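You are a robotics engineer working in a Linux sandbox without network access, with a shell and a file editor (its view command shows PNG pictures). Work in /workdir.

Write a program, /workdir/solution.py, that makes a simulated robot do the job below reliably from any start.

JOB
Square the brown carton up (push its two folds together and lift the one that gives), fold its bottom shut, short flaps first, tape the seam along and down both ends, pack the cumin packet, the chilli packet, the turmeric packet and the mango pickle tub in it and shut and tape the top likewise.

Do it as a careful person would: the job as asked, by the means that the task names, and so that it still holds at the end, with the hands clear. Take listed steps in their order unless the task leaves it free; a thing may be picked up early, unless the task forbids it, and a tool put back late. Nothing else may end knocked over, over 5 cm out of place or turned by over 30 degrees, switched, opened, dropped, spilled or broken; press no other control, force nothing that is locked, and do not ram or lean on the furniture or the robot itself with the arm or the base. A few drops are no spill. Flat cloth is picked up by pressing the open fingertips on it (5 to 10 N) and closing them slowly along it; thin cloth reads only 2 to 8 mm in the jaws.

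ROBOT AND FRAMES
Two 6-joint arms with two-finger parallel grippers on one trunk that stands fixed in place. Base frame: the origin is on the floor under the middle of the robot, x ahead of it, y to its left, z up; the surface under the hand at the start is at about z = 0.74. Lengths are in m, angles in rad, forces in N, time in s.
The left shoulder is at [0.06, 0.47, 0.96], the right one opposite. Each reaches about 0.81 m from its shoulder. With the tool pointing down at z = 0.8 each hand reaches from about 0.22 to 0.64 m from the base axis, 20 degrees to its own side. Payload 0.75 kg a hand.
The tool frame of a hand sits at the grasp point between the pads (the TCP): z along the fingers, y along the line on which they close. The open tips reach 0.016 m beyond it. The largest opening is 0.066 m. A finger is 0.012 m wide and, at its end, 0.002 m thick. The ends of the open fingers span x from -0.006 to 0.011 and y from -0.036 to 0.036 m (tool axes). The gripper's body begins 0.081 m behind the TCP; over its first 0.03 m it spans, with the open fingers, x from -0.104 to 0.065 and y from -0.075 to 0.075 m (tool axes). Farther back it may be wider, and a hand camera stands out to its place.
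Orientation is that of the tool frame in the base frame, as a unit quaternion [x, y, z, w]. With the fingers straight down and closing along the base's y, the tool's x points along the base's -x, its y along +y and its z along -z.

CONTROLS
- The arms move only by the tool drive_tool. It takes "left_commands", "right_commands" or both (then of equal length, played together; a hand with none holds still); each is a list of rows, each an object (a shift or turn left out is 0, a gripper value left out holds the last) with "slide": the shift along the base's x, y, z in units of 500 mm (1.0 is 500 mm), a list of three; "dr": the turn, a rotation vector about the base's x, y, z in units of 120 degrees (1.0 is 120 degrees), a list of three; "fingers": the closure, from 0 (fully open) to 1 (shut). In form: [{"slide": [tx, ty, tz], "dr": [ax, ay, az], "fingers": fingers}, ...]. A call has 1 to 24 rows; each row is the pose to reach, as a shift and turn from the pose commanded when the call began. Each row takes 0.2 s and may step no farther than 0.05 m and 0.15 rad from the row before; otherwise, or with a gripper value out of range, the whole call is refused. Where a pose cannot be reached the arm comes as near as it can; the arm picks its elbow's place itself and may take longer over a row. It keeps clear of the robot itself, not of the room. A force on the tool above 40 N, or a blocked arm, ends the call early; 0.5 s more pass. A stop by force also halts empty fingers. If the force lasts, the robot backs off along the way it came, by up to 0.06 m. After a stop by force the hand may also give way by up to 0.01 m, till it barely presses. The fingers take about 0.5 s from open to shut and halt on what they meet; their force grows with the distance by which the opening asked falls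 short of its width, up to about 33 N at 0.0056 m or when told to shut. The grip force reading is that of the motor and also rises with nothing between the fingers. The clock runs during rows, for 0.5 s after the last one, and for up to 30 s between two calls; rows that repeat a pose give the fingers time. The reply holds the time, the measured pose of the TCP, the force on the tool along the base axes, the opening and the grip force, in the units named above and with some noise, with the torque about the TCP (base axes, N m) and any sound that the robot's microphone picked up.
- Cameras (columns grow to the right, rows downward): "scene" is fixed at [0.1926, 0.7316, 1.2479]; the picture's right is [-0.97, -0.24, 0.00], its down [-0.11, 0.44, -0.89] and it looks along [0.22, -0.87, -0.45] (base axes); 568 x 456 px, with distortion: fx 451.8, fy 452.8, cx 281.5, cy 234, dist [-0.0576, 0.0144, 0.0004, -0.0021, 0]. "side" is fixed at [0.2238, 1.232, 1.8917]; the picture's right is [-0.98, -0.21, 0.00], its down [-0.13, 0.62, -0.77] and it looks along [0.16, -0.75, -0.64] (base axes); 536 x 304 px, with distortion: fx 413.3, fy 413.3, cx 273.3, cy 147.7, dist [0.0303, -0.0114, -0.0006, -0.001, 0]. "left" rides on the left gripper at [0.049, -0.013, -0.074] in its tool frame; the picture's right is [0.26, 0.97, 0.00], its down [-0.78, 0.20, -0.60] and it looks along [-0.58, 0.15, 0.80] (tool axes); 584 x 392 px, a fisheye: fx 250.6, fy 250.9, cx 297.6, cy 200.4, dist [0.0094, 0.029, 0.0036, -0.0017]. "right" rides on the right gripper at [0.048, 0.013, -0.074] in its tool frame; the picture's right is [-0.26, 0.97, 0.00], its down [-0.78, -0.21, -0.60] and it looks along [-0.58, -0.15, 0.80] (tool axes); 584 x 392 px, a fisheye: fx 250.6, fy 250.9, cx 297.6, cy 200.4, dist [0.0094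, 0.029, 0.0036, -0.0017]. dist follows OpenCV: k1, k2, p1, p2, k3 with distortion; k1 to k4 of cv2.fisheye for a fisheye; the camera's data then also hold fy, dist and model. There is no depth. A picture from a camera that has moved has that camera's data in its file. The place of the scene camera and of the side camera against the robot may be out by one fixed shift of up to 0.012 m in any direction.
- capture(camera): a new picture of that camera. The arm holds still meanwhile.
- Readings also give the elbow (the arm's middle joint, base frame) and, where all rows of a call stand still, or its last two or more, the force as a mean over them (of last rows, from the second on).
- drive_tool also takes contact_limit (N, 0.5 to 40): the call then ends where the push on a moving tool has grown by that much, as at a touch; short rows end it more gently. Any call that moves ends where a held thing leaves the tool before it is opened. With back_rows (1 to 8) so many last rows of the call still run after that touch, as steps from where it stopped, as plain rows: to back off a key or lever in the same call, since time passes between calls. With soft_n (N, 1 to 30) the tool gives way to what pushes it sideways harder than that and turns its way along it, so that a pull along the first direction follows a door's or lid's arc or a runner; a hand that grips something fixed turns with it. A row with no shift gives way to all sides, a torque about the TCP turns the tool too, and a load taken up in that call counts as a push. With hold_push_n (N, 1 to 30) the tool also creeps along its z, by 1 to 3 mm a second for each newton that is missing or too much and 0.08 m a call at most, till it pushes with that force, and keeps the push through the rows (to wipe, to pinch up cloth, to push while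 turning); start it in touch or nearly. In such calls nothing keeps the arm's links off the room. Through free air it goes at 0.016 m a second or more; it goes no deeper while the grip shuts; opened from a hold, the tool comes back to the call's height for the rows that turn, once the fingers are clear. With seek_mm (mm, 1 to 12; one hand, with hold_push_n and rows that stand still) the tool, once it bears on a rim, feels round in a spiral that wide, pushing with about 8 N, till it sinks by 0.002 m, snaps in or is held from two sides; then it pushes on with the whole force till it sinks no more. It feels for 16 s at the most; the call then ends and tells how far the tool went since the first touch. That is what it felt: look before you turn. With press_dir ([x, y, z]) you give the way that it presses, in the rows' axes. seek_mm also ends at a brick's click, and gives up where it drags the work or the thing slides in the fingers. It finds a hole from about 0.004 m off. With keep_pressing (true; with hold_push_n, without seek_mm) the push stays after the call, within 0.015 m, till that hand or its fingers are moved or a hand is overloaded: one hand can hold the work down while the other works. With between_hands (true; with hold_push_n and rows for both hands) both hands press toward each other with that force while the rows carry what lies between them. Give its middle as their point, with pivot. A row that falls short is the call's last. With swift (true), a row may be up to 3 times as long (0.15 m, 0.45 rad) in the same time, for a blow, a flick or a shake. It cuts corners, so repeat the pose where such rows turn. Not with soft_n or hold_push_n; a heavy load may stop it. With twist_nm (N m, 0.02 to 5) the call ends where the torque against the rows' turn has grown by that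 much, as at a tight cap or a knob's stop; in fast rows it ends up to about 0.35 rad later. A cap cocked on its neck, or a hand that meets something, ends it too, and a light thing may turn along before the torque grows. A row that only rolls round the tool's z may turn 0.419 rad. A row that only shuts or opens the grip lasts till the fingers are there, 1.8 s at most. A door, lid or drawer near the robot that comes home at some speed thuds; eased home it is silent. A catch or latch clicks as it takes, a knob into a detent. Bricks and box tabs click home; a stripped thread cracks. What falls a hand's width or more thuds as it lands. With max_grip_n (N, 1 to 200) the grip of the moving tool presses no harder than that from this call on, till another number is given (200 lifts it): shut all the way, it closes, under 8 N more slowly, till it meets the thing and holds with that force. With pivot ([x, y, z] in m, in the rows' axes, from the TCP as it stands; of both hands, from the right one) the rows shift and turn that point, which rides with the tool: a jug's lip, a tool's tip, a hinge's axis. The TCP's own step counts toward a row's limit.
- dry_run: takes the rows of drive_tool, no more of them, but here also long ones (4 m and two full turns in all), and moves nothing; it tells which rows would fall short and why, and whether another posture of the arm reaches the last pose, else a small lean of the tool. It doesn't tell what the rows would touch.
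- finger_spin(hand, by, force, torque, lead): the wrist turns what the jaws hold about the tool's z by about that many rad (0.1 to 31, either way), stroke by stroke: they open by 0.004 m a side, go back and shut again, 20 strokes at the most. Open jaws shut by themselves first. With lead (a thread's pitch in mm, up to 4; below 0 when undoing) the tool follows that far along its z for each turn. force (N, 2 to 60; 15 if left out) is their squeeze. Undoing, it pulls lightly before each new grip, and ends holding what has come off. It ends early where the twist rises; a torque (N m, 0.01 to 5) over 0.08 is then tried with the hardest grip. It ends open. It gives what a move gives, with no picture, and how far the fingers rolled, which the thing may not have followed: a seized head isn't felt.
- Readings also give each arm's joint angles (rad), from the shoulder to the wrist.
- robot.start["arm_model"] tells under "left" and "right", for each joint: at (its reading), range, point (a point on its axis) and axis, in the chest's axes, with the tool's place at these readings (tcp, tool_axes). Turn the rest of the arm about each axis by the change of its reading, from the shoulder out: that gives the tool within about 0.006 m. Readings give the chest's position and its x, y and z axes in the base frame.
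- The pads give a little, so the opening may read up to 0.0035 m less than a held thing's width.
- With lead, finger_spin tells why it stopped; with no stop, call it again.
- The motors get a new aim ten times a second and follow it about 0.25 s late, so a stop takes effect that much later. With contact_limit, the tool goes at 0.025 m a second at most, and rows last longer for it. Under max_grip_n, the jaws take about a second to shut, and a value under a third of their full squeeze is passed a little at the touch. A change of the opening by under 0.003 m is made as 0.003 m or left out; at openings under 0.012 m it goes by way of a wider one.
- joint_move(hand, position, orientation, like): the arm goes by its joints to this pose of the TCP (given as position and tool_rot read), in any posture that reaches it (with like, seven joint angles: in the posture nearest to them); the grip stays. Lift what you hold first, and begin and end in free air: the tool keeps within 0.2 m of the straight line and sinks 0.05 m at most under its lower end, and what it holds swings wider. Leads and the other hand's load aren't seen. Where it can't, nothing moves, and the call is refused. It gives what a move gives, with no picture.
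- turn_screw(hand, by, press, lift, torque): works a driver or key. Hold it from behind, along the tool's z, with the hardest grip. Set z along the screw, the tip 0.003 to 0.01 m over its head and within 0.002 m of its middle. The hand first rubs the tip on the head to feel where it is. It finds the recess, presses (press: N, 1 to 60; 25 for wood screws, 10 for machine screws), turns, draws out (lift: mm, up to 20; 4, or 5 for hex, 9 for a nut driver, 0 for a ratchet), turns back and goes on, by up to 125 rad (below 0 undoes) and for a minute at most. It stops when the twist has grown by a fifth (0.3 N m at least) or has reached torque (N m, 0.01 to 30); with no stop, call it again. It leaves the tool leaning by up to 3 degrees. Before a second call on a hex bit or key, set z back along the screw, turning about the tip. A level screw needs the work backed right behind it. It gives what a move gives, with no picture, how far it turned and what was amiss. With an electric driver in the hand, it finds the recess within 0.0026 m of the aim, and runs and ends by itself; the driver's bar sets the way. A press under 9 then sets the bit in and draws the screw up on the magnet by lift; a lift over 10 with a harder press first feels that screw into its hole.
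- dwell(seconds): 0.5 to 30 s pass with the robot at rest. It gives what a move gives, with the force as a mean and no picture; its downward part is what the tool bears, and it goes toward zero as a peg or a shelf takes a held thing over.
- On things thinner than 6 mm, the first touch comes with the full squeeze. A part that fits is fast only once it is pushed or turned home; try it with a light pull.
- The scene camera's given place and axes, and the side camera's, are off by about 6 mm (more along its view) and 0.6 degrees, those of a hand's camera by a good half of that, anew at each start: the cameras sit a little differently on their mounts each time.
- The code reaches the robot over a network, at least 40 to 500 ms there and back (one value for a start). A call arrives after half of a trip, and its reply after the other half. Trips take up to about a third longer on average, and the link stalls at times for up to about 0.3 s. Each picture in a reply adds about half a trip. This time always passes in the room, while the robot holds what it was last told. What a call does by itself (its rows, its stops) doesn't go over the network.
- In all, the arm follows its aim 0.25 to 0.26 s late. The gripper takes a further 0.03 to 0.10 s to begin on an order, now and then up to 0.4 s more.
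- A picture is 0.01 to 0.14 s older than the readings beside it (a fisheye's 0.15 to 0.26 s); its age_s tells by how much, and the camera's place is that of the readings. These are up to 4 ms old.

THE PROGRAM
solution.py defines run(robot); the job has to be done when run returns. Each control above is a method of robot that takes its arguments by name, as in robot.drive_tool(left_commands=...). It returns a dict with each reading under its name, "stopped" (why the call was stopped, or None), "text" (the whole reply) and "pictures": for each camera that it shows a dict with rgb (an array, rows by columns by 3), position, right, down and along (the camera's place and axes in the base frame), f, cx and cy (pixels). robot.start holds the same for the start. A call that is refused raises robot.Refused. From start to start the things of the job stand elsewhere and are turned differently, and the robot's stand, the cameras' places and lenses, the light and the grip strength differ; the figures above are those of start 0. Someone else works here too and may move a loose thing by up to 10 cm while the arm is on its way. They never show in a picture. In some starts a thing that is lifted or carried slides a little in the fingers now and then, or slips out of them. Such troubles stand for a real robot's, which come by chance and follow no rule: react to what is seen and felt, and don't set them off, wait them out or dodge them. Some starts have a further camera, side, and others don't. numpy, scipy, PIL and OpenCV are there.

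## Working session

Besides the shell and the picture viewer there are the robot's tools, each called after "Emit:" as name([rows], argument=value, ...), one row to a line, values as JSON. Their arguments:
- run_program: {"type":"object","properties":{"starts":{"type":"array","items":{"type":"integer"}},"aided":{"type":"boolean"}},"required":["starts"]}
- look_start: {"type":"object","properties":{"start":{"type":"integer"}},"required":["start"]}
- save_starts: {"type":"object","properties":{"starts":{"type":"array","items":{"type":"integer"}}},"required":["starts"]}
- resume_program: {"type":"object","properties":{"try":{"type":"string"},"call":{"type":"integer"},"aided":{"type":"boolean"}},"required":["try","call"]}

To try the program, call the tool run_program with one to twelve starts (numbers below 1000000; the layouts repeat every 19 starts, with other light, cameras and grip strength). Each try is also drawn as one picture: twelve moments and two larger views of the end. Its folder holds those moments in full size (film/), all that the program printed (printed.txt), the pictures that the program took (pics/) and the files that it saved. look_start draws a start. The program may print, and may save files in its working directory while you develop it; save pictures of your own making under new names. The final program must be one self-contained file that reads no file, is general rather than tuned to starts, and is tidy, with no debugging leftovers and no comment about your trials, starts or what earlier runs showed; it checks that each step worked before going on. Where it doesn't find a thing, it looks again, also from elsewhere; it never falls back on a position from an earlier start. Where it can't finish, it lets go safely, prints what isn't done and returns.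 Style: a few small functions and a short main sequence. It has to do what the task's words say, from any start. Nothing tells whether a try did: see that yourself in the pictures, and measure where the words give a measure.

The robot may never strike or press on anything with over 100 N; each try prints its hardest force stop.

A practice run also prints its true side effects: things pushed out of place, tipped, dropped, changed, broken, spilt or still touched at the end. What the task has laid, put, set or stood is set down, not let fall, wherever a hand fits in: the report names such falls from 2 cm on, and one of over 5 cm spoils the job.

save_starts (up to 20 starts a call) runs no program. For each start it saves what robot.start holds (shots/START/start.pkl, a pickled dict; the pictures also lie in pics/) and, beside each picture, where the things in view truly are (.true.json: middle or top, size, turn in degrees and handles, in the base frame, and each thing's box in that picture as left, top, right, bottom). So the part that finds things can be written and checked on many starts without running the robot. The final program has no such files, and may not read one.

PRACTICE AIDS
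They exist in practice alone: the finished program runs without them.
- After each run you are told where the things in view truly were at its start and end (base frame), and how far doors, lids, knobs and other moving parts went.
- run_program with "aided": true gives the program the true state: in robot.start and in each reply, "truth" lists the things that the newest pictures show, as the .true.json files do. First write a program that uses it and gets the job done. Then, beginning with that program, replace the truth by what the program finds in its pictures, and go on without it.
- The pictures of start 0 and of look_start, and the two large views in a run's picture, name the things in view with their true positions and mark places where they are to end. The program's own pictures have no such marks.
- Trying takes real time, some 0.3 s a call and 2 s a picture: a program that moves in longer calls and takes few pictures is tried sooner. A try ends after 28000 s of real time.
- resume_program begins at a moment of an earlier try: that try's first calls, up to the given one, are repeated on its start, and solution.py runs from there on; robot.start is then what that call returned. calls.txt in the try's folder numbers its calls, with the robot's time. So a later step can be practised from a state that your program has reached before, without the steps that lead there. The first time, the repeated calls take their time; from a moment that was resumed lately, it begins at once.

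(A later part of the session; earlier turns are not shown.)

Emit:
run_program(starts=[271,272,273,274,275,276,277,278,279,280,281,282], aided=false)

```text
start 271: the program ran to its end; ended at 1010 s after 561 calls; force stops 0; side effects: none; picture: runs/079_start271/film.png
truly, at the start (base frame, m): brown carton middle [0.346, 0.079, 0.742], turned -76.0 degrees; cumin packet middle [0.599, 0.145, 0.758], turned -59.0 degrees; brown carton inside top [0.302, 0.068, 0.818], turned -76.0 degrees; chilli packet middle [0.58, 0.056, 0.758], turned -83.0 degrees; turmeric packet middle [0.586, -0.029, 0.758], turned -115.0 degrees; mango pickle tub middle [0.603, -0.152, 0.774], turned -28.0 degrees; brown carton back bottom flap middle [0.295, -0.088, 0.751], turned to 0.0 degrees (shut 90.0, open 0.0); brown carton back wall middle [0.382, -0.067, 0.751], turned to 178.0 degrees (shut 90.0, open 0.0); brown carton right bottom flap middle [0.306, -0.116, 0.744], turned to -0.0 degrees (shut 90.0, open 0.0); brown carton right wall middle [0.389, -0.096, 0.744], turned to 2.0 degrees (shut 90.0, open 0.0); brown carton left wall middle [0.338, 0.108, 0.748], turned to 2.0 degrees (shut 90.0, open 0.0); brown carton back top flap middle [0.468, -0.045, 0.751], turned to 0.0 degrees (shut 90.0, open 0.0); brown carton right top flap middle [0.471, -0.076, 0.744], turned to -0.0 degrees (shut 90.0, open 0.0); brown carton left bottom flap middle [0.256, 0.088, 0.748], turned to 0.0 degrees (shut 90.0, open 0.0); brown carton left top flap middle [0.421, 0.128, 0.748], turned to 0.0 degrees (shut 90.0, open 0.0); brown carton front bottom flap middle [0.259, 0.057, 0.742], turned to 0.0 degrees (shut 90.0, open 0.0)
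truly, at the end (base frame, m): brown carton middle [0.352, -0.058, 0.792], turned 157.0 degrees; cumin packet middle [0.431, -0.042, 0.765], turned 154.0 degrees; brown carton inside top [0.381, 0.013, 0.748], turned 157.0 degrees; chilli packet middle [0.305, 0.013, 0.765], turned 162.0 degrees; turmeric packet middle [0.364, -0.014, 0.761], turned 156.0 degrees; mango pickle tub middle [0.394, 0.06, 0.777], turned 7.0 degrees; blue tape gun middle [0.43, -0.274, 0.769], turned 5.0 degrees; brown carton right top flap middle [0.317, 0.04, 0.839], turned to 90.0 degrees (shut 90.0, open 0.0); brown carton back top flap middle [0.394, 0.05, 0.843], turned to 90.3 degrees (shut 90.0, open 0.0); brown carton back wall middle [0.409, 0.085, 0.792], turned to 90.9 degrees (shut 90.0, open 0.0); brown carton right wall middle [0.282, 0.055, 0.792], turned to 89.1 degrees (shut 90.0, open 0.0); brown carton front top flap middle [0.366, -0.023, 0.843], turned to 90.3 degrees (shut 90.0, open 0.0); brown carton left top flap middle [0.443, -0.013, 0.839], turned to 90.0 degrees (shut 90.0, open 0.0); brown carton right bottom flap middle [0.317, 0.04, 0.745], turned to 89.7 degrees (shut 90.0, open 0.0); brown carton back bottom flap middle [0.394, 0.05, 0.742], turned to 90.0 degrees (shut 90.0, open 0.0); duster middle [0.483, -0.534, 0.76], its own corners [[0.441, -0.571, 0.744], [0.398, -0.513, 0.756], [0.572, -0.51, 0.744], [0.546, -0.57, 0.745]], 24% lying open
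truly, parts that move: brown carton back bottom flap turns from 90 (shut) to 0 (open) degrees: 0 at the start, -1.2 to 90.3 on the way, 90 at the end; brown carton back wall turns from 90 (shut) to 0 (open) degrees: 178 at the start, 45 to 178 on the way, 90.9 at the end; brown carton right bottom flap turns from 90 (shut) to 0 (open) degrees: -0 at the start, -0 to 130.9 on the way, 89.7 at the end; brown carton right wall turns from 90 (shut) to 0 (open) degrees: 2 at the start, 2 to 135 on the way, 89.1 at the end; brown carton left wall turns from 90 (shut) to 0 (open) degrees: 2 at the start, 2 to 135 on the way, 89.1 at the end; brown carton back top flap turns from 90 (shut) to 0 (open) degrees: 0 at the start, -1.1 to 90.3 on the way, 90.3 at the end; brown carton right top flap turns from 90 (shut) to 0 (open) degrees: -0 at the start, -0 to 127.9 on the way, 90 at the end; brown carton left bottom flap turns from 90 (shut) to 0 (open) degrees: 0 at the start, 0 to 132.3 on the way, 89.7 at the end

start 272: the program ran to its end; ended at 999 s after 488 calls; force stops 0; side effects: none; picture: runs/079_start272/film.png
truly, at the start (base frame, m): brown carton middle [0.382, 0.168, 0.742], turned -86.0 degrees; cumin packet middle [0.656, 0.211, 0.758], turned -87.0 degrees; brown carton inside top [0.337, 0.165, 0.818], turned -86.0 degrees; chilli packet middle [0.622, 0.136, 0.758], turned -97.0 degrees; turmeric packet middle [0.589, 0.006, 0.758], turned -173.0 degrees; mango pickle tub middle [0.582, 0.294, 0.774], turned 81.0 degrees; brown carton back bottom flap middle [0.303, 0.013, 0.751], turned to 0.0 degrees (shut 90.0, open 0.0); brown carton back wall middle [0.392, 0.019, 0.751], turned to 178.0 degrees (shut 90.0, open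 0.0); brown carton back top flap middle [0.48, 0.024, 0.751], turned to 0.0 degrees (shut 90.0, open 0.0); blue tape gun middle [0.464, -0.166, 0.769], turned 3.0 degrees; brown carton front bottom flap middle [0.293, 0.162, 0.742], turned to 0.0 degrees (shut 90.0, open 0.0); brown carton left bottom flap middle [0.295, 0.192, 0.748], turned to 0.0 degrees (shut 90.0, open 0.0); brown carton left wall middle [0.38, 0.198, 0.748], turned to 2.0 degrees (shut 90.0, open 0.0); brown carton front top flap middle [0.47, 0.174, 0.742], turned to 0.0 degrees (shut 90.0, open 0.0); brown carton left top flap middle [0.464, 0.204, 0.748], turned to 0.0 degrees (shut 90.0, open 0.0)
truly, at the end (base frame, m): brown carton middle [0.359, -0.017, 0.792], turned 158.0 degrees; cumin packet middle [0.438, 0.01, 0.765], turned 169.0 degrees; brown carton inside top [0.387, 0.054, 0.748], turned 158.0 degrees; chilli packet middle [0.3, 0.057, 0.765], turned 159.0 degrees; turmeric packet middle [0.374, 0.026, 0.761], turned 159.0 degrees; mango pickle tub middle [0.405, 0.099, 0.777], turned 170.0 degrees; brown carton right top flap middle [0.322, 0.082, 0.839], turned to 90.0 degrees (shut 90.0, open 0.0); brown carton back top flap middle [0.399, 0.092, 0.843], turned to 90.3 degrees (shut 90.0, open 0.0); brown carton right wall middle [0.287, 0.095, 0.792], turned to 88.5 degrees (shut 90.0, open 0.0); brown carton back wall middle [0.413, 0.127, 0.792], turned to 91.5 degrees (shut 90.0, open 0.0); brown carton front top flap middle [0.373, 0.019, 0.843], turned to 90.2 degrees (shut 90.0, open 0.0); duster middle [0.483, -0.434, 0.76], its own corners [[0.441, -0.471, 0.744], [0.397, -0.414, 0.756], [0.572, -0.411, 0.744], [0.546, -0.47, 0.745]], 24% lying open; blue tape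 gun middle [0.467, -0.164, 0.769], turned 4.0 degrees; brown carton left top flap middle [0.449, 0.028, 0.839], turned to 90.0 degrees (shut 90.0, open 0.0); brown carton back bottom flap middle [0.399, 0.092, 0.742], turned to 90.0 degrees (shut 90.0, open 0.0); brown carton front bottom flap middle [0.373, 0.019, 0.742], turned to 90.0 degrees (shut 90.0, open 0.0)
truly, parts that move: brown carton back bottom flap turns from 90 (shut) to 0 (open) degrees: 0 at the start, -1.2 to 90.3 on the way, 90 at the end; brown carton back wall turns from 90 (shut) to 0 (open) degrees: 178 at the start, 45 to 178 on the way, 91.5 at the end; brown carton back top flap turns from 90 (shut) to 0 (open) degrees: 0 at the start, -1 to 90.3 on the way, 90.3 at the end; brown carton front bottom flap turns from 90 (shut) to 0 (open) degrees: 0 at the start, -1 to 90.3 on the way, 90 at the end; brown carton left bottom flap turns from 90 (shut) to 0 (open) degrees: 0 at the start, 0 to 132.6 on the way, 89.7 at the end; brown carton left wall turns from 90 (shut) to 0 (open) degrees: 2 at the start, 2 to 135 on the way, 88.5 at the end; brown carton front top flap turns from 90 (shut) to 0 (open) degrees: 0 at the start, -1.9 to 90.3 on the way, 90.2 at the end; brown carton left top flap turns from 90 (shut) to 0 (open) degrees: 0 at the start, -1.4 to 131.6 on the way, 90 at the end

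start 273: the program ran to its end; ended at 978 s after 564 calls; force stops 0; side effects: none; picture: runs/079_start273/film.png
truly, at the start (base frame, m): cumin packet middle [0.66, 0.272, 0.758], turned 174.0 degrees; brown carton inside top [0.34, 0.17, 0.818], turned -90.0 degrees; chilli packet middle [0.571, 0.189, 0.758], turned -115.0 degrees; turmeric packet middle [0.636, 0.065, 0.758], turned 107.0 degrees; mango pickle tub middle [0.633, -0.111, 0.774], turned 52.0 degrees; brown carton left wall middle [0.385, 0.2, 0.748], turned to 2.0 degrees (shut 90.0, open 0.0); blue tape gun middle [0.419, -0.167, 0.769], turned 0.0 degrees; brown carton back wall middle [0.385, 0.02, 0.751], turned to 178.0 degrees (shut 90.0, open 0.0); brown carton back bottom flap middle [0.296, 0.02, 0.751], turned to 0.0 degrees (shut 90.0, open 0.0); brown carton left bottom flap middle [0.3, 0.2, 0.748], turned to 0.0 degrees (shut 90.0, open 0.0); brown carton left top flap middle [0.47, 0.2, 0.748], turned to 0.0 degrees (shut 90.0, open 0.0); brown carton front bottom flap middle [0.296, 0.17, 0.742], turned to 0.0 degrees (shut 90.0, open 0.0); brown carton front top flap middle [0.474, 0.17, 0.742], turned to 0.0 degrees (shut 90.0, open 0.0); brown carton back top flap middle [0.474, 0.02, 0.751], turned to 0.0 degrees (shut 90.0, open 0.0)
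truly, at the end (base frame, m): brown carton middle [0.362, -0.016, 0.792], turned 156.0 degrees; cumin packet middle [0.455, -0.003, 0.765], turned 157.0 degrees; brown carton inside top [0.393, 0.054, 0.748], turned 156.0 degrees; turmeric packet middle [0.388, 0.023, 0.763], turned -23.0 degrees; mango pickle tub middle [0.412, 0.098, 0.777], turned 77.0 degrees; brown carton right top flap middle [0.33, 0.084, 0.839], turned to 90.0 degrees (shut 90.0, open 0.0); brown carton back top flap middle [0.407, 0.091, 0.843], turned to 90.3 degrees (shut 90.0, open 0.0); brown carton right wall middle [0.295, 0.099, 0.792], turned to 88.8 degrees (shut 90.0, open 0.0); brown carton back wall middle [0.422, 0.126, 0.792], turned to 91.2 degrees (shut 90.0, open 0.0); blue tape gun middle [0.427, -0.161, 0.769], turned 1.0 degrees; brown carton front top flap middle [0.378, 0.019, 0.843], turned to 90.3 degrees (shut 90.0, open 0.0); duster middle [0.483, -0.434, 0.76], its own corners [[0.441, -0.471, 0.744], [0.397, -0.414, 0.756], [0.572, -0.411, 0.744], [0.546, -0.47, 0.745]], 24% lying open; brown carton left top flap middle [0.455, 0.027, 0.839], turned to 90.0 degrees (shut 90.0, open 0.0); brown carton back bottom flap middle [0.407, 0.091, 0.742], turned to 90.0 degrees (shut 90.0, open 0.0); brown carton front bottom flap middle [0.378, 0.019, 0.742], turned to 90.0 degrees (shut 90.0, open 0.0); brown carton left wall middle [0.49, 0.012, 0.792], turned to 88.8 degrees (shut 90.0, open 0.0)
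truly, parts that move: brown carton left wall turns from 90 (shut) to 0 (open) degrees: 2 at the start, 2 to 135 on the way, 88.8 at the end; brown carton back wall turns from 90 (shut) to 0 (open) degrees: 178 at the start, 45 to 178 on the way, 91.2 at the end; brown carton back bottom flap turns from 90 (shut) to 0 (open) degrees: 0 at the start, -0.6 to 90.3 on the way, 90 at the end; brown carton left bottom flap turns from 90 (shut) to 0 (open) degrees: 0 at the start, 0 to 130.9 on the way, 89.7 at the end; brown carton left top flap turns from 90 (shut) to 0 (open) degrees: 0 at the start, -0.8 to 132.1 on the way, 90 at the end; brown carton front bottom flap turns from 90 (shut) to 0 (open) degrees: 0 at the start, -0.2 to 90.3 on the way, 90 at the end; brown carton front top flap turns from 90 (shut) to 0 (open) degrees: 0 at the start, -2.1 to 90.3 on the way, 90.3 at the end; brown carton back top flap turns from 90 (shut) to 0 (open) degrees: 0 at the start, -1.3 to 90.3 on the way, 90.3 at the end
pack the cumin packet: stopped in row 3 (left hand): the held thing left the tool; the commanded pose is now the measured one
pack the turmeric packet: stopped in row 3 (left hand): the held thing left the tool; the commanded pose is now the measured one

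start 274: the program ran to its end; ended at 221 s after 117 calls; force stops 0; side effects: none; picture: runs/079_start274/film.png
truly, at the start (base frame, m): brown carton middle [0.385, 0.02, 0.742], turned -90.0 degrees; cumin packet middle [0.585, 0.07, 0.758], turned -87.0 degrees; brown carton inside top [0.34, 0.02, 0.818], turned -90.0 degrees; chilli packet middle [0.585, -0.013, 0.758], turned -89.0 degrees; turmeric packet middle [0.585, -0.097, 0.758], turned -93.0 degrees; mango pickle tub middle [0.654, -0.184, 0.774], turned 30.0 degrees; brown carton back bottom flap middle [0.296, -0.13, 0.751], turned to 0.0 degrees (shut 90.0, open 0.0); brown carton left bottom flap middle [0.3, 0.05, 0.748], turned to 0.0 degrees (shut 90.0, open 0.0); brown carton right bottom flap middle [0.3, -0.16, 0.744], turned to -0.0 degrees (shut 90.0, open 0.0); brown carton back wall middle [0.385, -0.13, 0.751], turned to 178.0 degrees (shut 90.0, open 0.0); brown carton right wall middle [0.385, -0.16, 0.744], turned to 2.0 degrees (shut 90.0, open 0.0); brown carton front bottom flap middle [0.296, 0.02, 0.742], turned to 0.0 degrees (shut 90.0, open 0.0); brown carton left wall middle [0.385, 0.05, 0.748], turned to 2.0 degrees (shut 90.0, open 0.0); blue tape gun middle [0.419, -0.317, 0.769], turned 0.0 degrees; brown carton back top flap middle [0.474, -0.13, 0.751], turned to 0.0 degrees (shut 90.0, open 0.0); brown carton left top flap middle [0.47, 0.05, 0.748], turned to 0.0 degrees (shut 90.0, open 0.0)
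truly, at the end (base frame, m): brown carton middle [0.241, -0.006, 0.866], turned -90.0 degrees; cumin packet middle [0.585, 0.07, 0.758], turned -87.0 degrees; brown carton inside top [0.317, -0.006, 0.911], turned -90.0 degrees; chilli packet middle [0.585, -0.013, 0.758], turned -89.0 degrees; turmeric packet middle [0.585, -0.097, 0.758], turned -93.0 degrees; mango pickle tub middle [0.654, -0.184, 0.774], turned 30.0 degrees; brown carton front bottom flap middle [0.241, -0.006, 0.955], turned to 0.1 degrees (shut 90.0, open 0.0); brown carton right bottom flap middle [0.318, -0.076, 0.915], turned to 87.1 degrees (shut 90.0, open 0.0); brown carton right wall middle [0.318, -0.114, 0.866], turned to 89.1 degrees (shut 90.0, open 0.0); brown carton left bottom flap middle [0.317, 0.061, 0.916], turned to 85.4 degrees (shut 90.0, open 0.0); brown carton back bottom flap middle [0.368, -0.009, 0.945], turned to 42.7 degrees (shut 90.0, open 0.0); brown carton left wall middle [0.318, 0.099, 0.866], turned to 89.1 degrees (shut 90.0, open 0.0); blue tape gun middle [0.42, -0.323, 0.769], turned 1.0 degrees; brown carton right top flap middle [0.317, -0.114, 0.782], turned to 0.0 degrees (shut 90.0, open 0.0); brown carton back wall middle [0.394, -0.009, 0.866], turned to 90.9 degrees (shut 90.0, open 0.0); brown carton left top flap middle [0.318, 0.099, 0.782], turned to 0.0 degrees (shut 90.0, open 0.0)
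truly, parts that move: brown carton back bottom flap turns from 90 (shut) to 0 (open) degrees: 0 at the start, -1 to 76.2 on the way, 42.7 at the end; brown carton left bottom flap turns from 90 (shut) to 0 (open) degrees: 0 at the start, 0 to 130.7 on the way, 85.4 at the end; brown carton right bottom flap turns from 90 (shut) to 0 (open) degrees: -0 at the start, -0 to 132 on the way, 87.1 at the end; brown carton back wall turns from 90 (shut) to 0 (open) degrees: 178 at the start, 45 to 178 on the way, 90.9 at the end; brown carton right wall turns from 90 (shut) to 0 (open) degrees: 2 at the start, 2 to 135 on the way, 89.1 at the end; brown carton front bottom flap turns from 90 (shut) to 0 (open) degrees: 0 at the start, 0 to 0.1 on the way, 0.1 at the end; brown carton left wall turns from 90 (shut) to 0 (open) degrees: 2 at the start, 2 to 135 on the way, 89.1 at the end; brown carton back top flap turns from 90 (shut) to 0 (open) degrees: 0 at the start, -0.2 to 1.2 on the way, 0.3 at the end
Stopped: the left hand cannot reach [ 0.247 -0.008  1.031]. Not done: fold the bottom shut, tape the bottom, turn the carton over, pack the goods, fold the top shut, tape the top, put the tape gun back.

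start 275: the program ran to its end; ended at 1248 s after 545 calls; force stops 0; side effects: none; picture: runs/079_start275/film.png
truly, at the start (base frame, m): brown carton middle [0.358, 0.088, 0.742], turned -85.0 degrees; cumin packet middle [0.652, 0.127, 0.758], turned -105.0 degrees; brown carton inside top [0.313, 0.084, 0.818], turned -85.0 degrees; chilli packet middle [0.534, 0.051, 0.758], turned -10.0 degrees; turmeric packet middle [0.632, -0.064, 0.758], turned -106.0 degrees; mango pickle tub middle [0.654, -0.153, 0.774], turned -9.0 degrees; brown carton back wall middle [0.372, -0.061, 0.751], turned to 178.0 degrees (shut 90.0, open 0.0); brown carton back top flap middle [0.46, -0.053, 0.751], turned to 0.0 degrees (shut 90.0, open 0.0); blue tape gun middle [0.413, -0.257, 0.769], turned -1.0 degrees; brown carton back bottom flap middle [0.283, -0.069, 0.751], turned to 0.0 degrees (shut 90.0, open 0.0); brown carton left wall middle [0.355, 0.118, 0.748], turned to 2.0 degrees (shut 90.0, open 0.0); brown carton left top flap middle [0.44, 0.126, 0.748], turned to 0.0 degrees (shut 90.0, open 0.0); brown carton left bottom flap middle [0.27, 0.111, 0.748], turned to 0.0 degrees (shut 90.0, open 0.0); brown carton front top flap middle [0.446, 0.097, 0.742], turned to 0.0 degrees (shut 90.0, open 0.0); brown carton front bottom flap middle [0.269, 0.08, 0.742], turned to 0.0 degrees (shut 90.0, open 0.0)
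truly, at the end (base frame, m): brown carton middle [0.366, -0.061, 0.792], turned 157.0 degrees; cumin packet middle [0.458, -0.045, 0.765], turned 158.0 degrees; brown carton inside top [0.396, 0.01, 0.748], turned 157.0 degrees; chilli packet middle [0.331, 0.006, 0.765], turned -22.0 degrees; turmeric packet middle [0.389, -0.021, 0.763], turned 158.0 degrees; mango pickle tub middle [0.41, 0.057, 0.777], turned 20.0 degrees; blue tape gun middle [0.418, -0.259, 0.769], turned 3.0 degrees; brown carton right top flap middle [0.331, 0.039, 0.839], turned to 90.0 degrees (shut 90.0, open 0.0); brown carton back top flap middle [0.406, 0.048, 0.843], turned to 90.3 degrees (shut 90.0, open 0.0); brown carton front top flap middle [0.381, -0.026, 0.843], turned to 90.3 degrees (shut 90.0, open 0.0); brown carton right wall middle [0.295, 0.053, 0.792], turned to 87.6 degrees (shut 90.0, open 0.0); brown carton back wall middle [0.421, 0.083, 0.792], turned to 92.4 degrees (shut 90.0, open 0.0); brown carton left top flap middle [0.456, -0.017, 0.839], turned to 90.0 degrees (shut 90.0, open 0.0); brown carton back bottom flap middle [0.406, 0.048, 0.742], turned to 90.0 degrees (shut 90.0, open 0.0); duster middle [0.483, -0.534, 0.76], its own corners [[0.441, -0.571, 0.744], [0.397, -0.514, 0.756], [0.572, -0.511, 0.744], [0.546, -0.57, 0.745]], 24% lying open; brown carton front bottom flap middle [0.381, -0.026, 0.742], turned to 90.0 degrees (shut 90.0, open 0.0)
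truly, parts that move: brown carton back wall turns from 90 (shut) to 0 (open) degrees: 178 at the start, 45 to 178 on the way, 92.4 at the end; brown carton back top flap turns from 90 (shut) to 0 (open) degrees: 0 at the start, -1.8 to 90.3 on the way, 90.3 at the end; brown carton back bottom flap turns from 90 (shut) to 0 (open) degrees: 0 at the start, -0.8 to 90.3 on the way, 90 at the end; brown carton left wall turns from 90 (shut) to 0 (open) degrees: 2 at the start, 2 to 135 on the way, 87.6 at the end; brown carton left top flap turns from 90 (shut) to 0 (open) degrees: 0 at the start, 0 to 132.1 on the way, 90 at the end; brown carton left bottom flap turns from 90 (shut) to 0 (open) degrees: 0 at the start, 0 to 129.4 on the way, 89.7 at the end; brown carton front top flap turns from 90 (shut) to 0 (open) degrees: 0 at the start, -1.4 to 90.3 on the way, 90.3 at the end; brown carton front bottom flap turns from 90 (shut) to 0 (open) degrees: 0 at the start, -1.7 to 90.3 on the way, 90 at the end

start 276: the program ran to its end; ended at 907 s after 518 calls; force stops 0; side effects: none; picture: runs/079_start276/film.png
truly, at the start (base frame, m): brown carton middle [0.331, 0.037, 0.742], turned -66.0 degrees; cumin packet middle [0.521, 0.132, 0.758], turned 41.0 degrees; brown carton inside top [0.29, 0.019, 0.818], turned -66.0 degrees; chilli packet middle [0.576, 0.023, 0.758], turned -92.0 degrees; turmeric packet middle [0.603, -0.073, 0.758], turned -81.0 degrees; mango pickle tub middle [0.62, -0.196, 0.774], turned -1.0 degrees; brown carton left wall middle [0.319, 0.064, 0.748], turned to 2.0 degrees (shut 90.0, open 0.0); brown carton left top flap middle [0.397, 0.099, 0.748], turned to 0.0 degrees (shut 90.0, open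 0.0); brown carton front top flap middle [0.412, 0.073, 0.742], turned to 0.0 degrees (shut 90.0, open 0.0); brown carton left bottom flap middle [0.241, 0.03, 0.748], turned to 0.0 degrees (shut 90.0, open 0.0); brown carton front bottom flap middle [0.25, 0.001, 0.742], turned to 0.0 degrees (shut 90.0, open 0.0); brown carton back bottom flap middle [0.311, -0.136, 0.751], turned to 0.0 degrees (shut 90.0, open 0.0); brown carton right bottom flap middle [0.327, -0.162, 0.744], turned to -0.0 degrees (shut 90.0, open 0.0); brown carton back wall middle [0.392, -0.1, 0.751], turned to 178.0 degrees (shut 90.0, open 0.0); brown carton back top flap middle [0.473, -0.064, 0.751], turned to 0.0 degrees (shut 90.0, open 0.0); blue tape gun middle [0.414, -0.259, 0.769], turned -2.0 degrees
truly, at the end (base frame, m): brown carton middle [0.351, -0.058, 0.792], turned 156.0 degrees; cumin packet middle [0.429, -0.039, 0.765], turned -36.0 degrees; brown carton inside top [0.381, 0.012, 0.748], turned 156.0 degrees; chilli packet middle [0.307, 0.014, 0.765], turned 168.0 degrees; turmeric packet middle [0.367, -0.016, 0.761], turned 156.0 degrees; mango pickle tub middle [0.398, 0.057, 0.777], turned 42.0 degrees; blue tape gun middle [0.417, -0.259, 0.769], turned -4.0 degrees; brown carton right top flap middle [0.317, 0.041, 0.839], turned to 90.0 degrees (shut 90.0, open 0.0); brown carton back top flap middle [0.394, 0.049, 0.843], turned to 90.3 degrees (shut 90.0, open 0.0); brown carton front top flap middle [0.366, -0.023, 0.843], turned to 90.3 degrees (shut 90.0, open 0.0); brown carton right wall middle [0.282, 0.056, 0.792], turned to 88.7 degrees (shut 90.0, open 0.0); brown carton back wall middle [0.409, 0.084, 0.792], turned to 91.3 degrees (shut 90.0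, open 0.0); brown carton left top flap middle [0.442, -0.015, 0.839], turned to 90.0 degrees (shut 90.0, open 0.0); brown carton back bottom flap middle [0.394, 0.049, 0.742], turned to 90.0 degrees (shut 90.0, open 0.0); brown carton left wall middle [0.478, -0.03, 0.792], turned to 88.7 degrees (shut 90.0, open 0.0); duster middle [0.483, -0.534, 0.76], its own corners [[0.441, -0.571, 0.744], [0.397, -0.514, 0.756], [0.572, -0.511, 0.744], [0.546, -0.57, 0.745]], 24% lying open
truly, parts that move: brown carton left wall turns from 90 (shut) to 0 (open) degrees: 2 at the start, 2 to 135 on the way, 88.7 at the end; brown carton left top flap turns from 90 (shut) to 0 (open) degrees: 0 at the start, 0 to 130.2 on the way, 90 at the end; brown carton front top flap turns from 90 (shut) to 0 (open) degrees: 0 at the start, -1.8 to 90.3 on the way, 90.3 at the end; brown carton left bottom flap turns from 90 (shut) to 0 (open) degrees: 0 at the start, 0 to 131.3 on the way, 89.7 at the end; brown carton front bottom flap turns from 90 (shut) to 0 (open) degrees: 0 at the start, -1 to 90.3 on the way, 90 at the end; brown carton back bottom flap turns from 90 (shut) to 0 (open) degrees: 0 at the start, -0.7 to 90.3 on the way, 90 at the end; brown carton right bottom flap turns from 90 (shut) to 0 (open) degrees: -0 at the start, -0 to 130.8 on the way, 89.7 at the end; brown carton back wall turns from 90 (shut) to 0 (open) degrees: 178 at the start, 45 to 178 on the way, 91.3 at the end
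pack the chilli packet: stopped in row 4 (left hand): the held thing left the tool; the commanded pose is now the measured one

start 277: the program ran to its end; ended at 913 s after 504 calls; force stops 0; side effects: none; picture: runs/079_start277/film.png
truly, at the start (base frame, m): brown carton middle [0.385, 0.07, 0.742], turned -90.0 degrees; cumin packet middle [0.626, 0.131, 0.758], turned -165.0 degrees; brown carton inside top [0.34, 0.07, 0.818], turned -90.0 degrees; chilli packet middle [0.585, 0.037, 0.758], turned -89.0 degrees; turmeric packet middle [0.564, -0.051, 0.758], turned 167.0 degrees; mango pickle tub middle [0.626, -0.159, 0.774], turned 100.0 degrees; blue tape gun middle [0.419, -0.267, 0.769], turned 0.0 degrees; brown carton back wall middle [0.385, -0.08, 0.751], turned to 178.0 degrees (shut 90.0, open 0.0); brown carton back bottom flap middle [0.296, -0.08, 0.751], turned to 0.0 degrees (shut 90.0, open 0.0); brown carton back top flap middle [0.474, -0.08, 0.751], turned to 0.0 degrees (shut 90.0, open 0.0); brown carton left bottom flap middle [0.3, 0.1, 0.748], turned to 0.0 degrees (shut 90.0, open 0.0); brown carton front bottom flap middle [0.296, 0.07, 0.742], turned to 0.0 degrees (shut 90.0, open 0.0); brown carton left wall middle [0.385, 0.1, 0.748], turned to 2.0 degrees (shut 90.0, open 0.0); brown carton front top flap middle [0.474, 0.07, 0.742], turned to 0.0 degrees (shut 90.0, open 0.0); brown carton left top flap middle [0.47, 0.1, 0.748], turned to 0.0 degrees (shut 90.0, open 0.0); duster middle [0.483, -0.534, 0.76], its own corners [[0.441, -0.571, 0.744], [0.397, -0.514, 0.756], [0.572, -0.511, 0.744], [0.546, -0.57, 0.745]], 24% lying open
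truly, at the end (base frame, m): brown carton middle [0.359, -0.062, 0.792], turned 157.0 degrees; cumin packet middle [0.426, -0.036, 0.765], turned 154.0 degrees; brown carton inside top [0.389, 0.009, 0.748], turned 157.0 degrees; chilli packet middle [0.303, 0.011, 0.765], turned 161.0 degrees; turmeric packet middle [0.368, -0.013, 0.763], turned -22.0 degrees; mango pickle tub middle [0.406, 0.055, 0.777], turned 135.0 degrees; blue tape gun middle [0.419, -0.269, 0.769], turned -2.0 degrees; brown carton right top flap middle [0.323, 0.038, 0.839], turned to 90.0 degrees (shut 90.0, open 0.0); brown carton back top flap middle [0.398, 0.047, 0.843], turned to 90.3 degrees (shut 90.0, open 0.0); brown carton front top flap middle [0.374, -0.027, 0.843], turned to 90.3 degrees (shut 90.0, open 0.0); brown carton right wall middle [0.287, 0.051, 0.792], turned to 87.9 degrees (shut 90.0, open 0.0); brown carton back wall middle [0.413, 0.082, 0.792], turned to 92.1 degrees (shut 90.0, open 0.0); brown carton left top flap middle [0.449, -0.018, 0.839], turned to 90.0 degrees (shut 90.0, open 0.0); brown carton back bottom flap middle [0.398, 0.047, 0.742], turned to 90.0 degrees (shut 90.0, open 0.0); duster middle [0.483, -0.534, 0.76], its own corners [[0.441, -0.571, 0.744], [0.397, -0.514, 0.756], [0.572, -0.511, 0.744], [0.546, -0.57, 0.745]], 24% lying open; brown carton left wall middle [0.485, -0.031, 0.792], turned to 87.9 degrees (shut 90.0, open 0.0)
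truly, parts that move: brown carton back wall turns from 90 (shut) to 0 (open) degrees: 178 at the start, 45 to 178 on the way, 92.1 at the end; brown carton back bottom flap turns from 90 (shut) to 0 (open) degrees: 0 at the start, -1.1 to 90.3 on the way, 90 at the end; brown carton back top flap turns from 90 (shut) to 0 (open) degrees: 0 at the start, -1 to 90.3 on the way, 90.3 at the end; brown carton left bottom flap turns from 90 (shut) to 0 (open) degrees: 0 at the start, 0 to 130.5 on the way, 89.7 at the end; brown carton front bottom flap turns from 90 (shut) to 0 (open) degrees: 0 at the start, -0.6 to 90.3 on the way, 90 at the end; brown carton left wall turns from 90 (shut) to 0 (open) degrees: 2 at the start, 2 to 135 on the way, 87.9 at the end; brown carton front top flap turns from 90 (shut) to 0 (open) degrees: 0 at the start, -2.4 to 90.3 on the way, 90.3 at the end; brown carton left top flap turns from 90 (shut) to 0 (open) degrees: 0 at the start, 0 to 132 on the way, 90 at the end
pack the turmeric packet: stopped in row 4 (right hand): the held thing left the tool; the commanded pose is now the measured one

start 278: the program ran to its end; ended at 987 s after 536 calls; force stops 0; side effects: none; picture: runs/079_start278/film.png
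truly, at the start (base frame, m): brown carton middle [0.405, 0.071, 0.742], turned -85.0 degrees; cumin packet middle [0.631, 0.126, 0.758], turned 126.0 degrees; brown carton inside top [0.36, 0.067, 0.818], turned -85.0 degrees; chilli packet middle [0.585, 0.037, 0.758], turned -89.0 degrees; turmeric packet middle [0.624, -0.052, 0.758], turned -122.0 degrees; mango pickle tub middle [0.59, -0.147, 0.774], turned -133.0 degrees; brown carton back bottom flap middle [0.328, -0.086, 0.751], turned to 0.0 degrees (shut 90.0, open 0.0); brown carton right bottom flap middle [0.335, -0.116, 0.744], turned to -0.0 degrees (shut 90.0, open 0.0); brown carton left bottom flap middle [0.318, 0.094, 0.748], turned to 0.0 degrees (shut 90.0, open 0.0); brown carton back wall middle [0.417, -0.079, 0.751], turned to 178.0 degrees (shut 90.0, open 0.0); brown carton left wall middle [0.402, 0.101, 0.748], turned to 2.0 degrees (shut 90.0, open 0.0); brown carton right wall middle [0.419, -0.109, 0.744], turned to 2.0 degrees (shut 90.0, open 0.0); brown carton front bottom flap middle [0.316, 0.063, 0.742], turned to 0.0 degrees (shut 90.0, open 0.0); brown carton back top flap middle [0.506, -0.072, 0.751], turned to 0.0 degrees (shut 90.0, open 0.0); brown carton left top flap middle [0.487, 0.108, 0.748], turned to 0.0 degrees (shut 90.0, open 0.0); blue tape gun middle [0.423, -0.269, 0.769], turned -2.0 degrees
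truly, at the end (base frame, m): brown carton middle [0.364, -0.062, 0.792], turned 158.0 degrees; cumin packet middle [0.431, -0.038, 0.765], turned -27.0 degrees; brown carton inside top [0.393, 0.009, 0.748], turned 158.0 degrees; chilli packet middle [0.309, 0.01, 0.765], turned 161.0 degrees; turmeric packet middle [0.371, -0.016, 0.763], turned 160.0 degrees; mango pickle tub middle [0.407, 0.049, 0.777], turned -81.0 degrees; blue tape gun middle [0.423, -0.269, 0.769], turned -1.0 degrees; brown carton right top flap middle [0.328, 0.037, 0.839], turned to 90.0 degrees (shut 90.0, open 0.0); brown carton back top flap middle [0.403, 0.047, 0.843], turned to 90.3 degrees (shut 90.0, open 0.0); brown carton front top flap middle [0.379, -0.027, 0.843], turned to 90.3 degrees (shut 90.0, open 0.0); brown carton right wall middle [0.292, 0.051, 0.792], turned to 87.9 degrees (shut 90.0, open 0.0); brown carton back wall middle [0.417, 0.082, 0.792], turned to 92.1 degrees (shut 90.0, open 0.0); brown carton left top flap middle [0.454, -0.017, 0.839], turned to 90.0 degrees (shut 90.0, open 0.0); brown carton right bottom flap middle [0.328, 0.037, 0.745], turned to 89.7 degrees (shut 90.0, open 0.0); brown carton back bottom flap middle [0.403, 0.047, 0.742], turned to 90.0 degrees (shut 90.0, open 0.0); duster middle [0.483, -0.534, 0.76], its own corners [[0.441, -0.571, 0.744], [0.397, -0.514, 0.756], [0.572, -0.511, 0.744], [0.546, -0.57, 0.745]], 24% lying open
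truly, parts that move: brown carton back bottom flap turns from 90 (shut) to 0 (open) degrees: 0 at the start, -0.9 to 90.3 on the way, 90 at the end; brown carton right bottom flap turns from 90 (shut) to 0 (open) degrees: -0 at the start, -0 to 131.4 on the way, 89.7 at the end; brown carton left bottom flap turns from 90 (shut) to 0 (open) degrees: 0 at the start, 0 to 131.2 on the way, 89.7 at the end; brown carton back wall turns from 90 (shut) to 0 (open) degrees: 178 at the start, 45 to 178 on the way, 92.1 at the end; brown carton left wall turns from 90 (shut) to 0 (open) degrees: 2 at the start, 2 to 135 on the way, 87.9 at the end; brown carton right wall turns from 90 (shut) to 0 (open) degrees: 2 at the start, 2 to 135 on the way, 87.9 at the end; brown carton front bottom flap turns from 90 (shut) to 0 (open) degrees: 0 at the start, -1.1 to 90.3 on the way, 90 at the end; brown carton back top flap turns from 90 (shut) to 0 (open) degrees: 0 at the start, -0.8 to 90.3 on the way, 90.3 at the end
pack the mango pickle tub: stopped in row 4 (right hand): the held thing left the tool; the commanded pose is now the measured one

start 279: the program ran to its end; ended at 846 s after 480 calls; force stops 0; side effects: none; picture: runs/079_start279/film.png
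truly, at the start (base frame, m): brown carton middle [0.385, 0.12, 0.742], turned -90.0 degrees; cumin packet middle [0.608, 0.201, 0.758], turned 178.0 degrees; brown carton inside top [0.34, 0.12, 0.818], turned -90.0 degrees; chilli packet middle [0.585, 0.087, 0.758], turned -89.0 degrees; turmeric packet middle [0.554, -0.008, 0.758], turned -170.0 degrees; mango pickle tub middle [0.586, -0.104, 0.774], turned -104.0 degrees; brown carton left wall middle [0.385, 0.15, 0.748], turned to 2.0 degrees (shut 90.0, open 0.0); brown carton left bottom flap middle [0.3, 0.15, 0.748], turned to 0.0 degrees (shut 90.0, open 0.0); brown carton back wall middle [0.385, -0.03, 0.751], turned to 178.0 degrees (shut 90.0, open 0.0); brown carton left top flap middle [0.47, 0.15, 0.748], turned to 0.0 degrees (shut 90.0, open 0.0); brown carton back bottom flap middle [0.296, -0.03, 0.751], turned to 0.0 degrees (shut 90.0, open 0.0); brown carton front bottom flap middle [0.296, 0.12, 0.742], turned to 0.0 degrees (shut 90.0, open 0.0); brown carton right wall middle [0.385, -0.06, 0.744], turned to 2.0 degrees (shut 90.0, open 0.0); brown carton right bottom flap middle [0.3, -0.06, 0.744], turned to -0.0 degrees (shut 90.0, open 0.0); brown carton front top flap middle [0.474, 0.12, 0.742], turned to 0.0 degrees (shut 90.0, open 0.0); brown carton back top flap middle [0.474, -0.03, 0.751], turned to 0.0 degrees (shut 90.0, open 0.0)
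truly, at the end (base frame, m): brown carton middle [0.371, -0.062, 0.792], turned 158.0 degrees; cumin packet middle [0.436, -0.037, 0.765], turned 161.0 degrees; brown carton inside top [0.4, 0.009, 0.748], turned 158.0 degrees; chilli packet middle [0.314, 0.012, 0.765], turned 161.0 degrees; turmeric packet middle [0.375, -0.015, 0.763], turned 160.0 degrees; mango pickle tub middle [0.413, 0.052, 0.777], turned -65.0 degrees; blue tape gun middle [0.425, -0.218, 0.769], turned 1.0 degrees; brown carton right top flap middle [0.333, 0.038, 0.839], turned to 90.0 degrees (shut 90.0, open 0.0); brown carton back top flap middle [0.408, 0.048, 0.843], turned to 90.3 degrees (shut 90.0, open 0.0); brown carton front top flap middle [0.385, -0.026, 0.843], turned to 90.3 degrees (shut 90.0, open 0.0); brown carton right wall middle [0.297, 0.051, 0.792], turned to 87.4 degrees (shut 90.0, open 0.0); brown carton back wall middle [0.422, 0.083, 0.792], turned to 92.6 degrees (shut 90.0, open 0.0); brown carton left top flap middle [0.46, -0.017, 0.839], turned to 90.0 degrees (shut 90.0, open 0.0); duster middle [0.483, -0.484, 0.76], its own corners [[0.441, -0.521, 0.744], [0.397, -0.464, 0.756], [0.572, -0.461, 0.744], [0.546, -0.52, 0.745]], 24% lying open; brown carton right bottom flap middle [0.333, 0.038, 0.745], turned to 89.7 degrees (shut 90.0, open 0.0); brown carton back bottom flap middle [0.408, 0.048, 0.742], turned to 90.0 degrees (shut 90.0, open 0.0)
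truly, parts that move: brown carton left wall turns from 90 (shut) to 0 (open) degrees: 2 at the start, 2 to 135 on the way, 87.4 at the end; brown carton left bottom flap turns from 90 (shut) to 0 (open) degrees: 0 at the start, 0 to 133.1 on the way, 89.7 at the end; brown carton back wall turns from 90 (shut) to 0 (open) degrees: 178 at the start, 45 to 178 on the way, 92.6 at the end; brown carton left top flap turns from 90 (shut) to 0 (open) degrees: 0 at the start, -0.4 to 133.2 on the way, 90 at the end; brown carton back bottom flap turns from 90 (shut) to 0 (open) degrees: 0 at the start, -1 to 90.3 on the way, 90 at the end; brown carton front bottom flap turns from 90 (shut) to 0 (open) degrees: 0 at the start, -0.5 to 90.3 on the way, 90 at the end; brown carton right wall turns from 90 (shut) to 0 (open) degrees: 2 at the start, 2 to 135 on the way, 87.4 at the end; brown carton right bottom flap turns from 90 (shut) to 0 (open) degrees: -0 at the start, -0 to 133 on the way, 89.7 at the end

start 280: the program ran to its end; ended at 1034 s after 535 calls; force stops 0; side effects: none; picture: runs/079_start280/film.png
truly, at the start (base frame, m): brown carton middle [0.403, 0.074, 0.742], turned -113.0 degrees; cumin packet middle [0.624, 0.15, 0.758], turned 123.0 degrees; brown carton inside top [0.362, 0.091, 0.818], turned -113.0 degrees; chilli packet middle [0.619, 0.048, 0.758], turned -79.0 degrees; turmeric packet middle [0.607, -0.046, 0.758], turned -80.0 degrees; mango pickle tub middle [0.623, -0.123, 0.774], turned -177.0 degrees; mister bottle middle [0.34, -0.788, 0.81], turned -90.0 degrees; mister board middle [0.325, -0.85, 0.786], turned -90.0 degrees; mister pump middle [0.359, -0.935, 0.817], turned -90.0 degrees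; duster middle [0.483, -0.534, 0.76], its own corners [[0.441, -0.571, 0.744], [0.397, -0.514, 0.756], [0.572, -0.511, 0.744], [0.546, -0.57, 0.745]], 24% lying open; orange tray middle [0.535, -0.85, 0.757], turned -90.0 degrees; brown carton left bottom flap middle [0.336, 0.135, 0.748], turned to 0.0 degrees (shut 90.0, open 0.0); brown carton front bottom flap middle [0.321, 0.108, 0.742], turned to 0.0 degrees (shut 90.0, open 0.0); brown carton left wall middle [0.415, 0.101, 0.748], turned to 2.0 degrees (shut 90.0, open 0.0); brown carton back bottom flap middle [0.263, -0.03, 0.751], turned to 0.0 degrees (shut 90.0, open 0.0); brown carton left top flap middle [0.493, 0.068, 0.748], turned to 0.0 degrees (shut 90.0, open 0.0)
truly, at the end (base frame, m): brown carton middle [0.36, -0.061, 0.792], turned 156.0 degrees; cumin packet middle [0.445, -0.048, 0.765], turned -32.0 degrees; brown carton inside top [0.391, 0.009, 0.748], turned 156.0 degrees; chilli packet middle [0.325, 0.008, 0.765], turned 162.0 degrees; turmeric packet middle [0.384, -0.023, 0.763], turned 155.0 degrees; mango pickle tub middle [0.407, 0.054, 0.777], turned -149.0 degrees; brown carton right top flap middle [0.327, 0.039, 0.839], turned to 90.0 degrees (shut 90.0, open 0.0); brown carton back top flap middle [0.403, 0.046, 0.843], turned to 90.3 degrees (shut 90.0, open 0.0); brown carton front top flap middle [0.375, -0.026, 0.843], turned to 90.3 degrees (shut 90.0, open 0.0); blue tape gun middle [0.493, -0.26, 0.769], turned -1.0 degrees; brown carton right wall middle [0.292, 0.054, 0.792], turned to 88.3 degrees (shut 90.0, open 0.0); brown carton back wall middle [0.419, 0.081, 0.792], turned to 91.7 degrees (shut 90.0, open 0.0); brown carton left top flap middle [0.451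, -0.019, 0.839], turned to 90.0 degrees (shut 90.0, open 0.0); brown carton right bottom flap middle [0.327, 0.039, 0.745], turned to 89.7 degrees (shut 90.0, open 0.0); duster middle [0.483, -0.534, 0.76], its own corners [[0.441, -0.571, 0.744], [0.397, -0.514, 0.756], [0.572, -0.511, 0.744], [0.546, -0.57, 0.745]], 24% lying open; brown carton back bottom flap middle [0.403, 0.046, 0.742], turned to 90.0 degrees (shut 90.0, open 0.0)
truly, parts that move: brown carton left bottom flap turns from 90 (shut) to 0 (open) degrees: 0 at the start, 0 to 130.6 on the way, 89.7 at the end; brown carton front bottom flap turns from 90 (shut) to 0 (open) degrees: 0 at the start, -1.4 to 90.3 on the way, 90 at the end; brown carton left wall turns from 90 (shut) to 0 (open) degrees: 2 at the start, 2 to 135 on the way, 88.3 at the end; brown carton back bottom flap turns from 90 (shut) to 0 (open) degrees: 0 at the start, -0.8 to 90.3 on the way, 90 at the end; brown carton left top flap turns from 90 (shut) to 0 (open) degrees: 0 at the start, 0 to 130.9 on the way, 90 at the end; brown carton right bottom flap turns from 90 (shut) to 0 (open) degrees: -0 at the start, -0 to 132.8 on the way, 89.7 at the end; brown carton back wall turns from 90 (shut) to 0 (open) degrees: 178 at the start, 45 to 178 on the way, 91.7 at the end; brown carton back top flap turns from 90 (shut) to 0 (open) degrees: 0 at the start, -3.3 to 90.3 on the way, 90.3 at the end
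pack the mango pickle tub: the mango pickle tub is not where it was

start 281: the program ran to its end; ended at 1390 s after 649 calls; force stops 0; side effects: none; picture: runs/079_start281/film.png
truly, at the start (base frame, m): brown carton middle [0.385, 0.07, 0.742], turned -90.0 degrees; cumin packet middle [0.559, 0.14, 0.758], turned 179.0 degrees; brown carton inside top [0.34, 0.07, 0.818], turned -90.0 degrees; chilli packet middle [0.585, 0.037, 0.758], turned -89.0 degrees; turmeric packet middle [0.606, -0.046, 0.758], turned 90.0 degrees; mango pickle tub middle [0.642, -0.193, 0.774], turned 93.0 degrees; brown carton back bottom flap middle [0.296, -0.08, 0.751], turned to 0.0 degrees (shut 90.0, open 0.0); brown carton back wall middle [0.385, -0.08, 0.751], turned to 178.0 degrees (shut 90.0, open 0.0); blue tape gun middle [0.419, -0.267, 0.769], turned 0.0 degrees; brown carton left bottom flap middle [0.3, 0.1, 0.748], turned to 0.0 degrees (shut 90.0, open 0.0); brown carton left wall middle [0.385, 0.1, 0.748], turned to 2.0 degrees (shut 90.0, open 0.0); brown carton back top flap middle [0.474, -0.08, 0.751], turned to 0.0 degrees (shut 90.0, open 0.0); brown carton front bottom flap middle [0.296, 0.07, 0.742], turned to 0.0 degrees (shut 90.0, open 0.0); brown carton left top flap middle [0.47, 0.1, 0.748], turned to 0.0 degrees (shut 90.0, open 0.0); brown carton front top flap middle [0.474, 0.07, 0.742], turned to 0.0 degrees (shut 90.0, open 0.0)
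truly, at the end (base frame, m): brown carton middle [0.369, -0.057, 0.792], turned 160.0 degrees; cumin packet middle [0.461, -0.037, 0.765], turned 161.0 degrees; brown carton inside top [0.396, 0.015, 0.748], turned 160.0 degrees; chilli packet middle [0.336, 0.005, 0.765], turned 163.0 degrees; turmeric packet middle [0.395, -0.019, 0.763], turned -20.0 degrees; mango pickle tub middle [0.412, 0.061, 0.777], turned 141.0 degrees; brown carton front top flap middle [0.382, -0.021, 0.843], turned to 90.3 degrees (shut 90.0, open 0.0); brown carton right top flap middle [0.329, 0.04, 0.839], turned to 90.0 degrees (shut 90.0, open 0.0); brown carton back top flap middle [0.405, 0.053, 0.843], turned to 90.3 degrees (shut 90.0, open 0.0); brown carton left top flap middle [0.458, -0.009, 0.839], turned to 90.0 degrees (shut 90.0, open 0.0); brown carton right wall middle [0.293, 0.053, 0.792], turned to 88.2 degrees (shut 90.0, open 0.0); brown carton back wall middle [0.418, 0.089, 0.792], turned to 91.8 degrees (shut 90.0, open 0.0); brown carton left wall middle [0.494, -0.021, 0.792], turned to 88.2 degrees (shut 90.0, open 0.0); brown carton front bottom flap middle [0.382, -0.021, 0.742], turned to 90.0 degrees (shut 90.0, open 0.0); blue tape gun middle [0.415, -0.271, 0.769], turned 1.0 degrees; brown carton back bottom flap middle [0.405, 0.053, 0.742], turned to 90.0 degrees (shut 90.0, open 0.0)
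truly, parts that move: brown carton back bottom flap turns from 90 (shut) to 0 (open) degrees: 0 at the start, -0.8 to 90.3 on the way, 90 at the end; brown carton back wall turns from 90 (shut) to 0 (open) degrees: 178 at the start, 45 to 178 on the way, 91.8 at the end; brown carton left bottom flap turns from 90 (shut) to 0 (open) degrees: 0 at the start, 0 to 131.6 on the way, 89.7 at the end; brown carton left wall turns from 90 (shut) to 0 (open) degrees: 2 at the start, 2 to 135 on the way, 88.2 at the end; brown carton back top flap turns from 90 (shut) to 0 (open) degrees: 0 at the start, -1.1 to 90.3 on the way, 90.3 at the end; brown carton front bottom flap turns from 90 (shut) to 0 (open) degrees: 0 at the start, -1.1 to 90.3 on the way, 90 at the end; brown carton left top flap turns from 90 (shut) to 0 (open) degrees: 0 at the start, -0.6 to 132.6 on the way, 90 at the end; brown carton front top flap turns from 90 (shut) to 0 (open) degrees: 0 at the start, -2 to 90.3 on the way, 90.3 at the end
Stopped: could not tape the seam. Not done: tape the top, put the tape gun back.

start 282: the program ran to its end; ended at 1448 s after 725 calls; force stops 0; side effects: none; picture: runs/079_start282/film.png
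truly, at the start (base frame, m): brown carton middle [0.39, 0.09, 0.742], turned -90.0 degrees; cumin packet middle [0.644, 0.117, 0.758], turned 78.0 degrees; brown carton inside top [0.345, 0.09, 0.818], turned -90.0 degrees; chilli packet middle [0.585, 0.037, 0.758], turned -89.0 degrees; turmeric packet middle [0.606, -0.037, 0.758], turned 98.0 degrees; mango pickle tub middle [0.651, -0.18, 0.774], turned 16.0 degrees; brown carton back bottom flap middle [0.302, -0.06, 0.751], turned to 0.0 degrees (shut 90.0, open 0.0); brown carton back wall middle [0.391, -0.06, 0.751], turned to 178.0 degrees (shut 90.0, open 0.0); brown carton left bottom flap middle [0.304, 0.12, 0.748], turned to 0.0 degrees (shut 90.0, open 0.0); brown carton left wall middle [0.389, 0.12, 0.748], turned to 2.0 degrees (shut 90.0, open 0.0); blue tape gun middle [0.43, -0.256, 0.769], turned -7.0 degrees; brown carton front bottom flap middle [0.301, 0.09, 0.742], turned to 0.0 degrees (shut 90.0, open 0.0); brown carton back top flap middle [0.479, -0.059, 0.751], turned to 0.0 degrees (shut 90.0, open 0.0); brown carton left top flap middle [0.474, 0.121, 0.748], turned to 0.0 degrees (shut 90.0, open 0.0); brown carton front top flap middle [0.478, 0.091, 0.742], turned to 0.0 degrees (shut 90.0, open 0.0)
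truly, at the end (base frame, m): brown carton middle [0.365, -0.054, 0.792], turned 159.0 degrees; cumin packet middle [0.425, -0.028, 0.765], turned -22.0 degrees; brown carton inside top [0.392, 0.017, 0.748], turned 159.0 degrees; chilli packet middle [0.306, 0.018, 0.765], turned 161.0 degrees; turmeric packet middle [0.369, -0.008, 0.763], turned -20.0 degrees; mango pickle tub middle [0.405, 0.062, 0.777], turned 63.0 degrees; brown carton front top flap middle [0.378, -0.019, 0.843], turned to 90.2 degrees (shut 90.0, open 0.0); brown carton right top flap middle [0.326, 0.043, 0.839], turned to 90.0 degrees (shut 90.0, open 0.0); brown carton back top flap middle [0.402, 0.055, 0.843], turned to 90.3 degrees (shut 90.0, open 0.0); brown carton left top flap middle [0.454, -0.007, 0.839], turned to 90.0 degrees (shut 90.0, open 0.0); brown carton right wall middle [0.29, 0.056, 0.792], turned to 88.6 degrees (shut 90.0, open 0.0); brown carton back wall middle [0.416, 0.091, 0.792], turned to 91.4 degrees (shut 90.0, open 0.0); brown carton left wall middle [0.49, -0.02, 0.792], turned to 88.6 degrees (shut 90.0, open 0.0); brown carton front bottom flap middle [0.378, -0.019, 0.742], turned to 90.0 degrees (shut 90.0, open 0.0); blue tape gun middle [0.428, -0.258, 0.769], turned -9.0 degrees; brown carton back bottom flap middle [0.402, 0.055, 0.742], turned to 90.0 degrees (shut 90.0, open 0.0)
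truly, parts that move: brown carton back bottom flap turns from 90 (shut) to 0 (open) degrees: 0 at the start, -1.1 to 90.3 on the way, 90 at the end; brown carton back wall turns from 90 (shut) to 0 (open) degrees: 178 at the start, 45 to 178 on the way, 91.4 at the end; brown carton left bottom flap turns from 90 (shut) to 0 (open) degrees: 0 at the start, 0 to 132.5 on the way, 89.7 at the end; brown carton left wall turns from 90 (shut) to 0 (open) degrees: 2 at the start, 2 to 135 on the way, 88.6 at the end; brown carton front bottom flap turns from 90 (shut) to 0 (open) degrees: 0 at the start, -1 to 90.3 on the way, 90 at the end; brown carton back top flap turns from 90 (shut) to 0 (open) degrees: 0 at the start, -5.4 to 90.3 on the way, 90.3 at the end; brown carton left top flap turns from 90 (shut) to 0 (open) degrees: 0 at the start, -1.4 to 129.2 on the way, 90 at the end; brown carton front top flap turns from 90 (shut) to 0 (open) degrees: 0 at the start, -1.3 to 90.3 on the way, 90.2 at the end
pack the chilli packet: the chilli packet is not where it was
tape the seam: the roller did not get over the near edge
tape the seam: the roller did not get over the near edge
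Stopped: could not tape the seam. Not done: tape the top, put the tape gun back.
```

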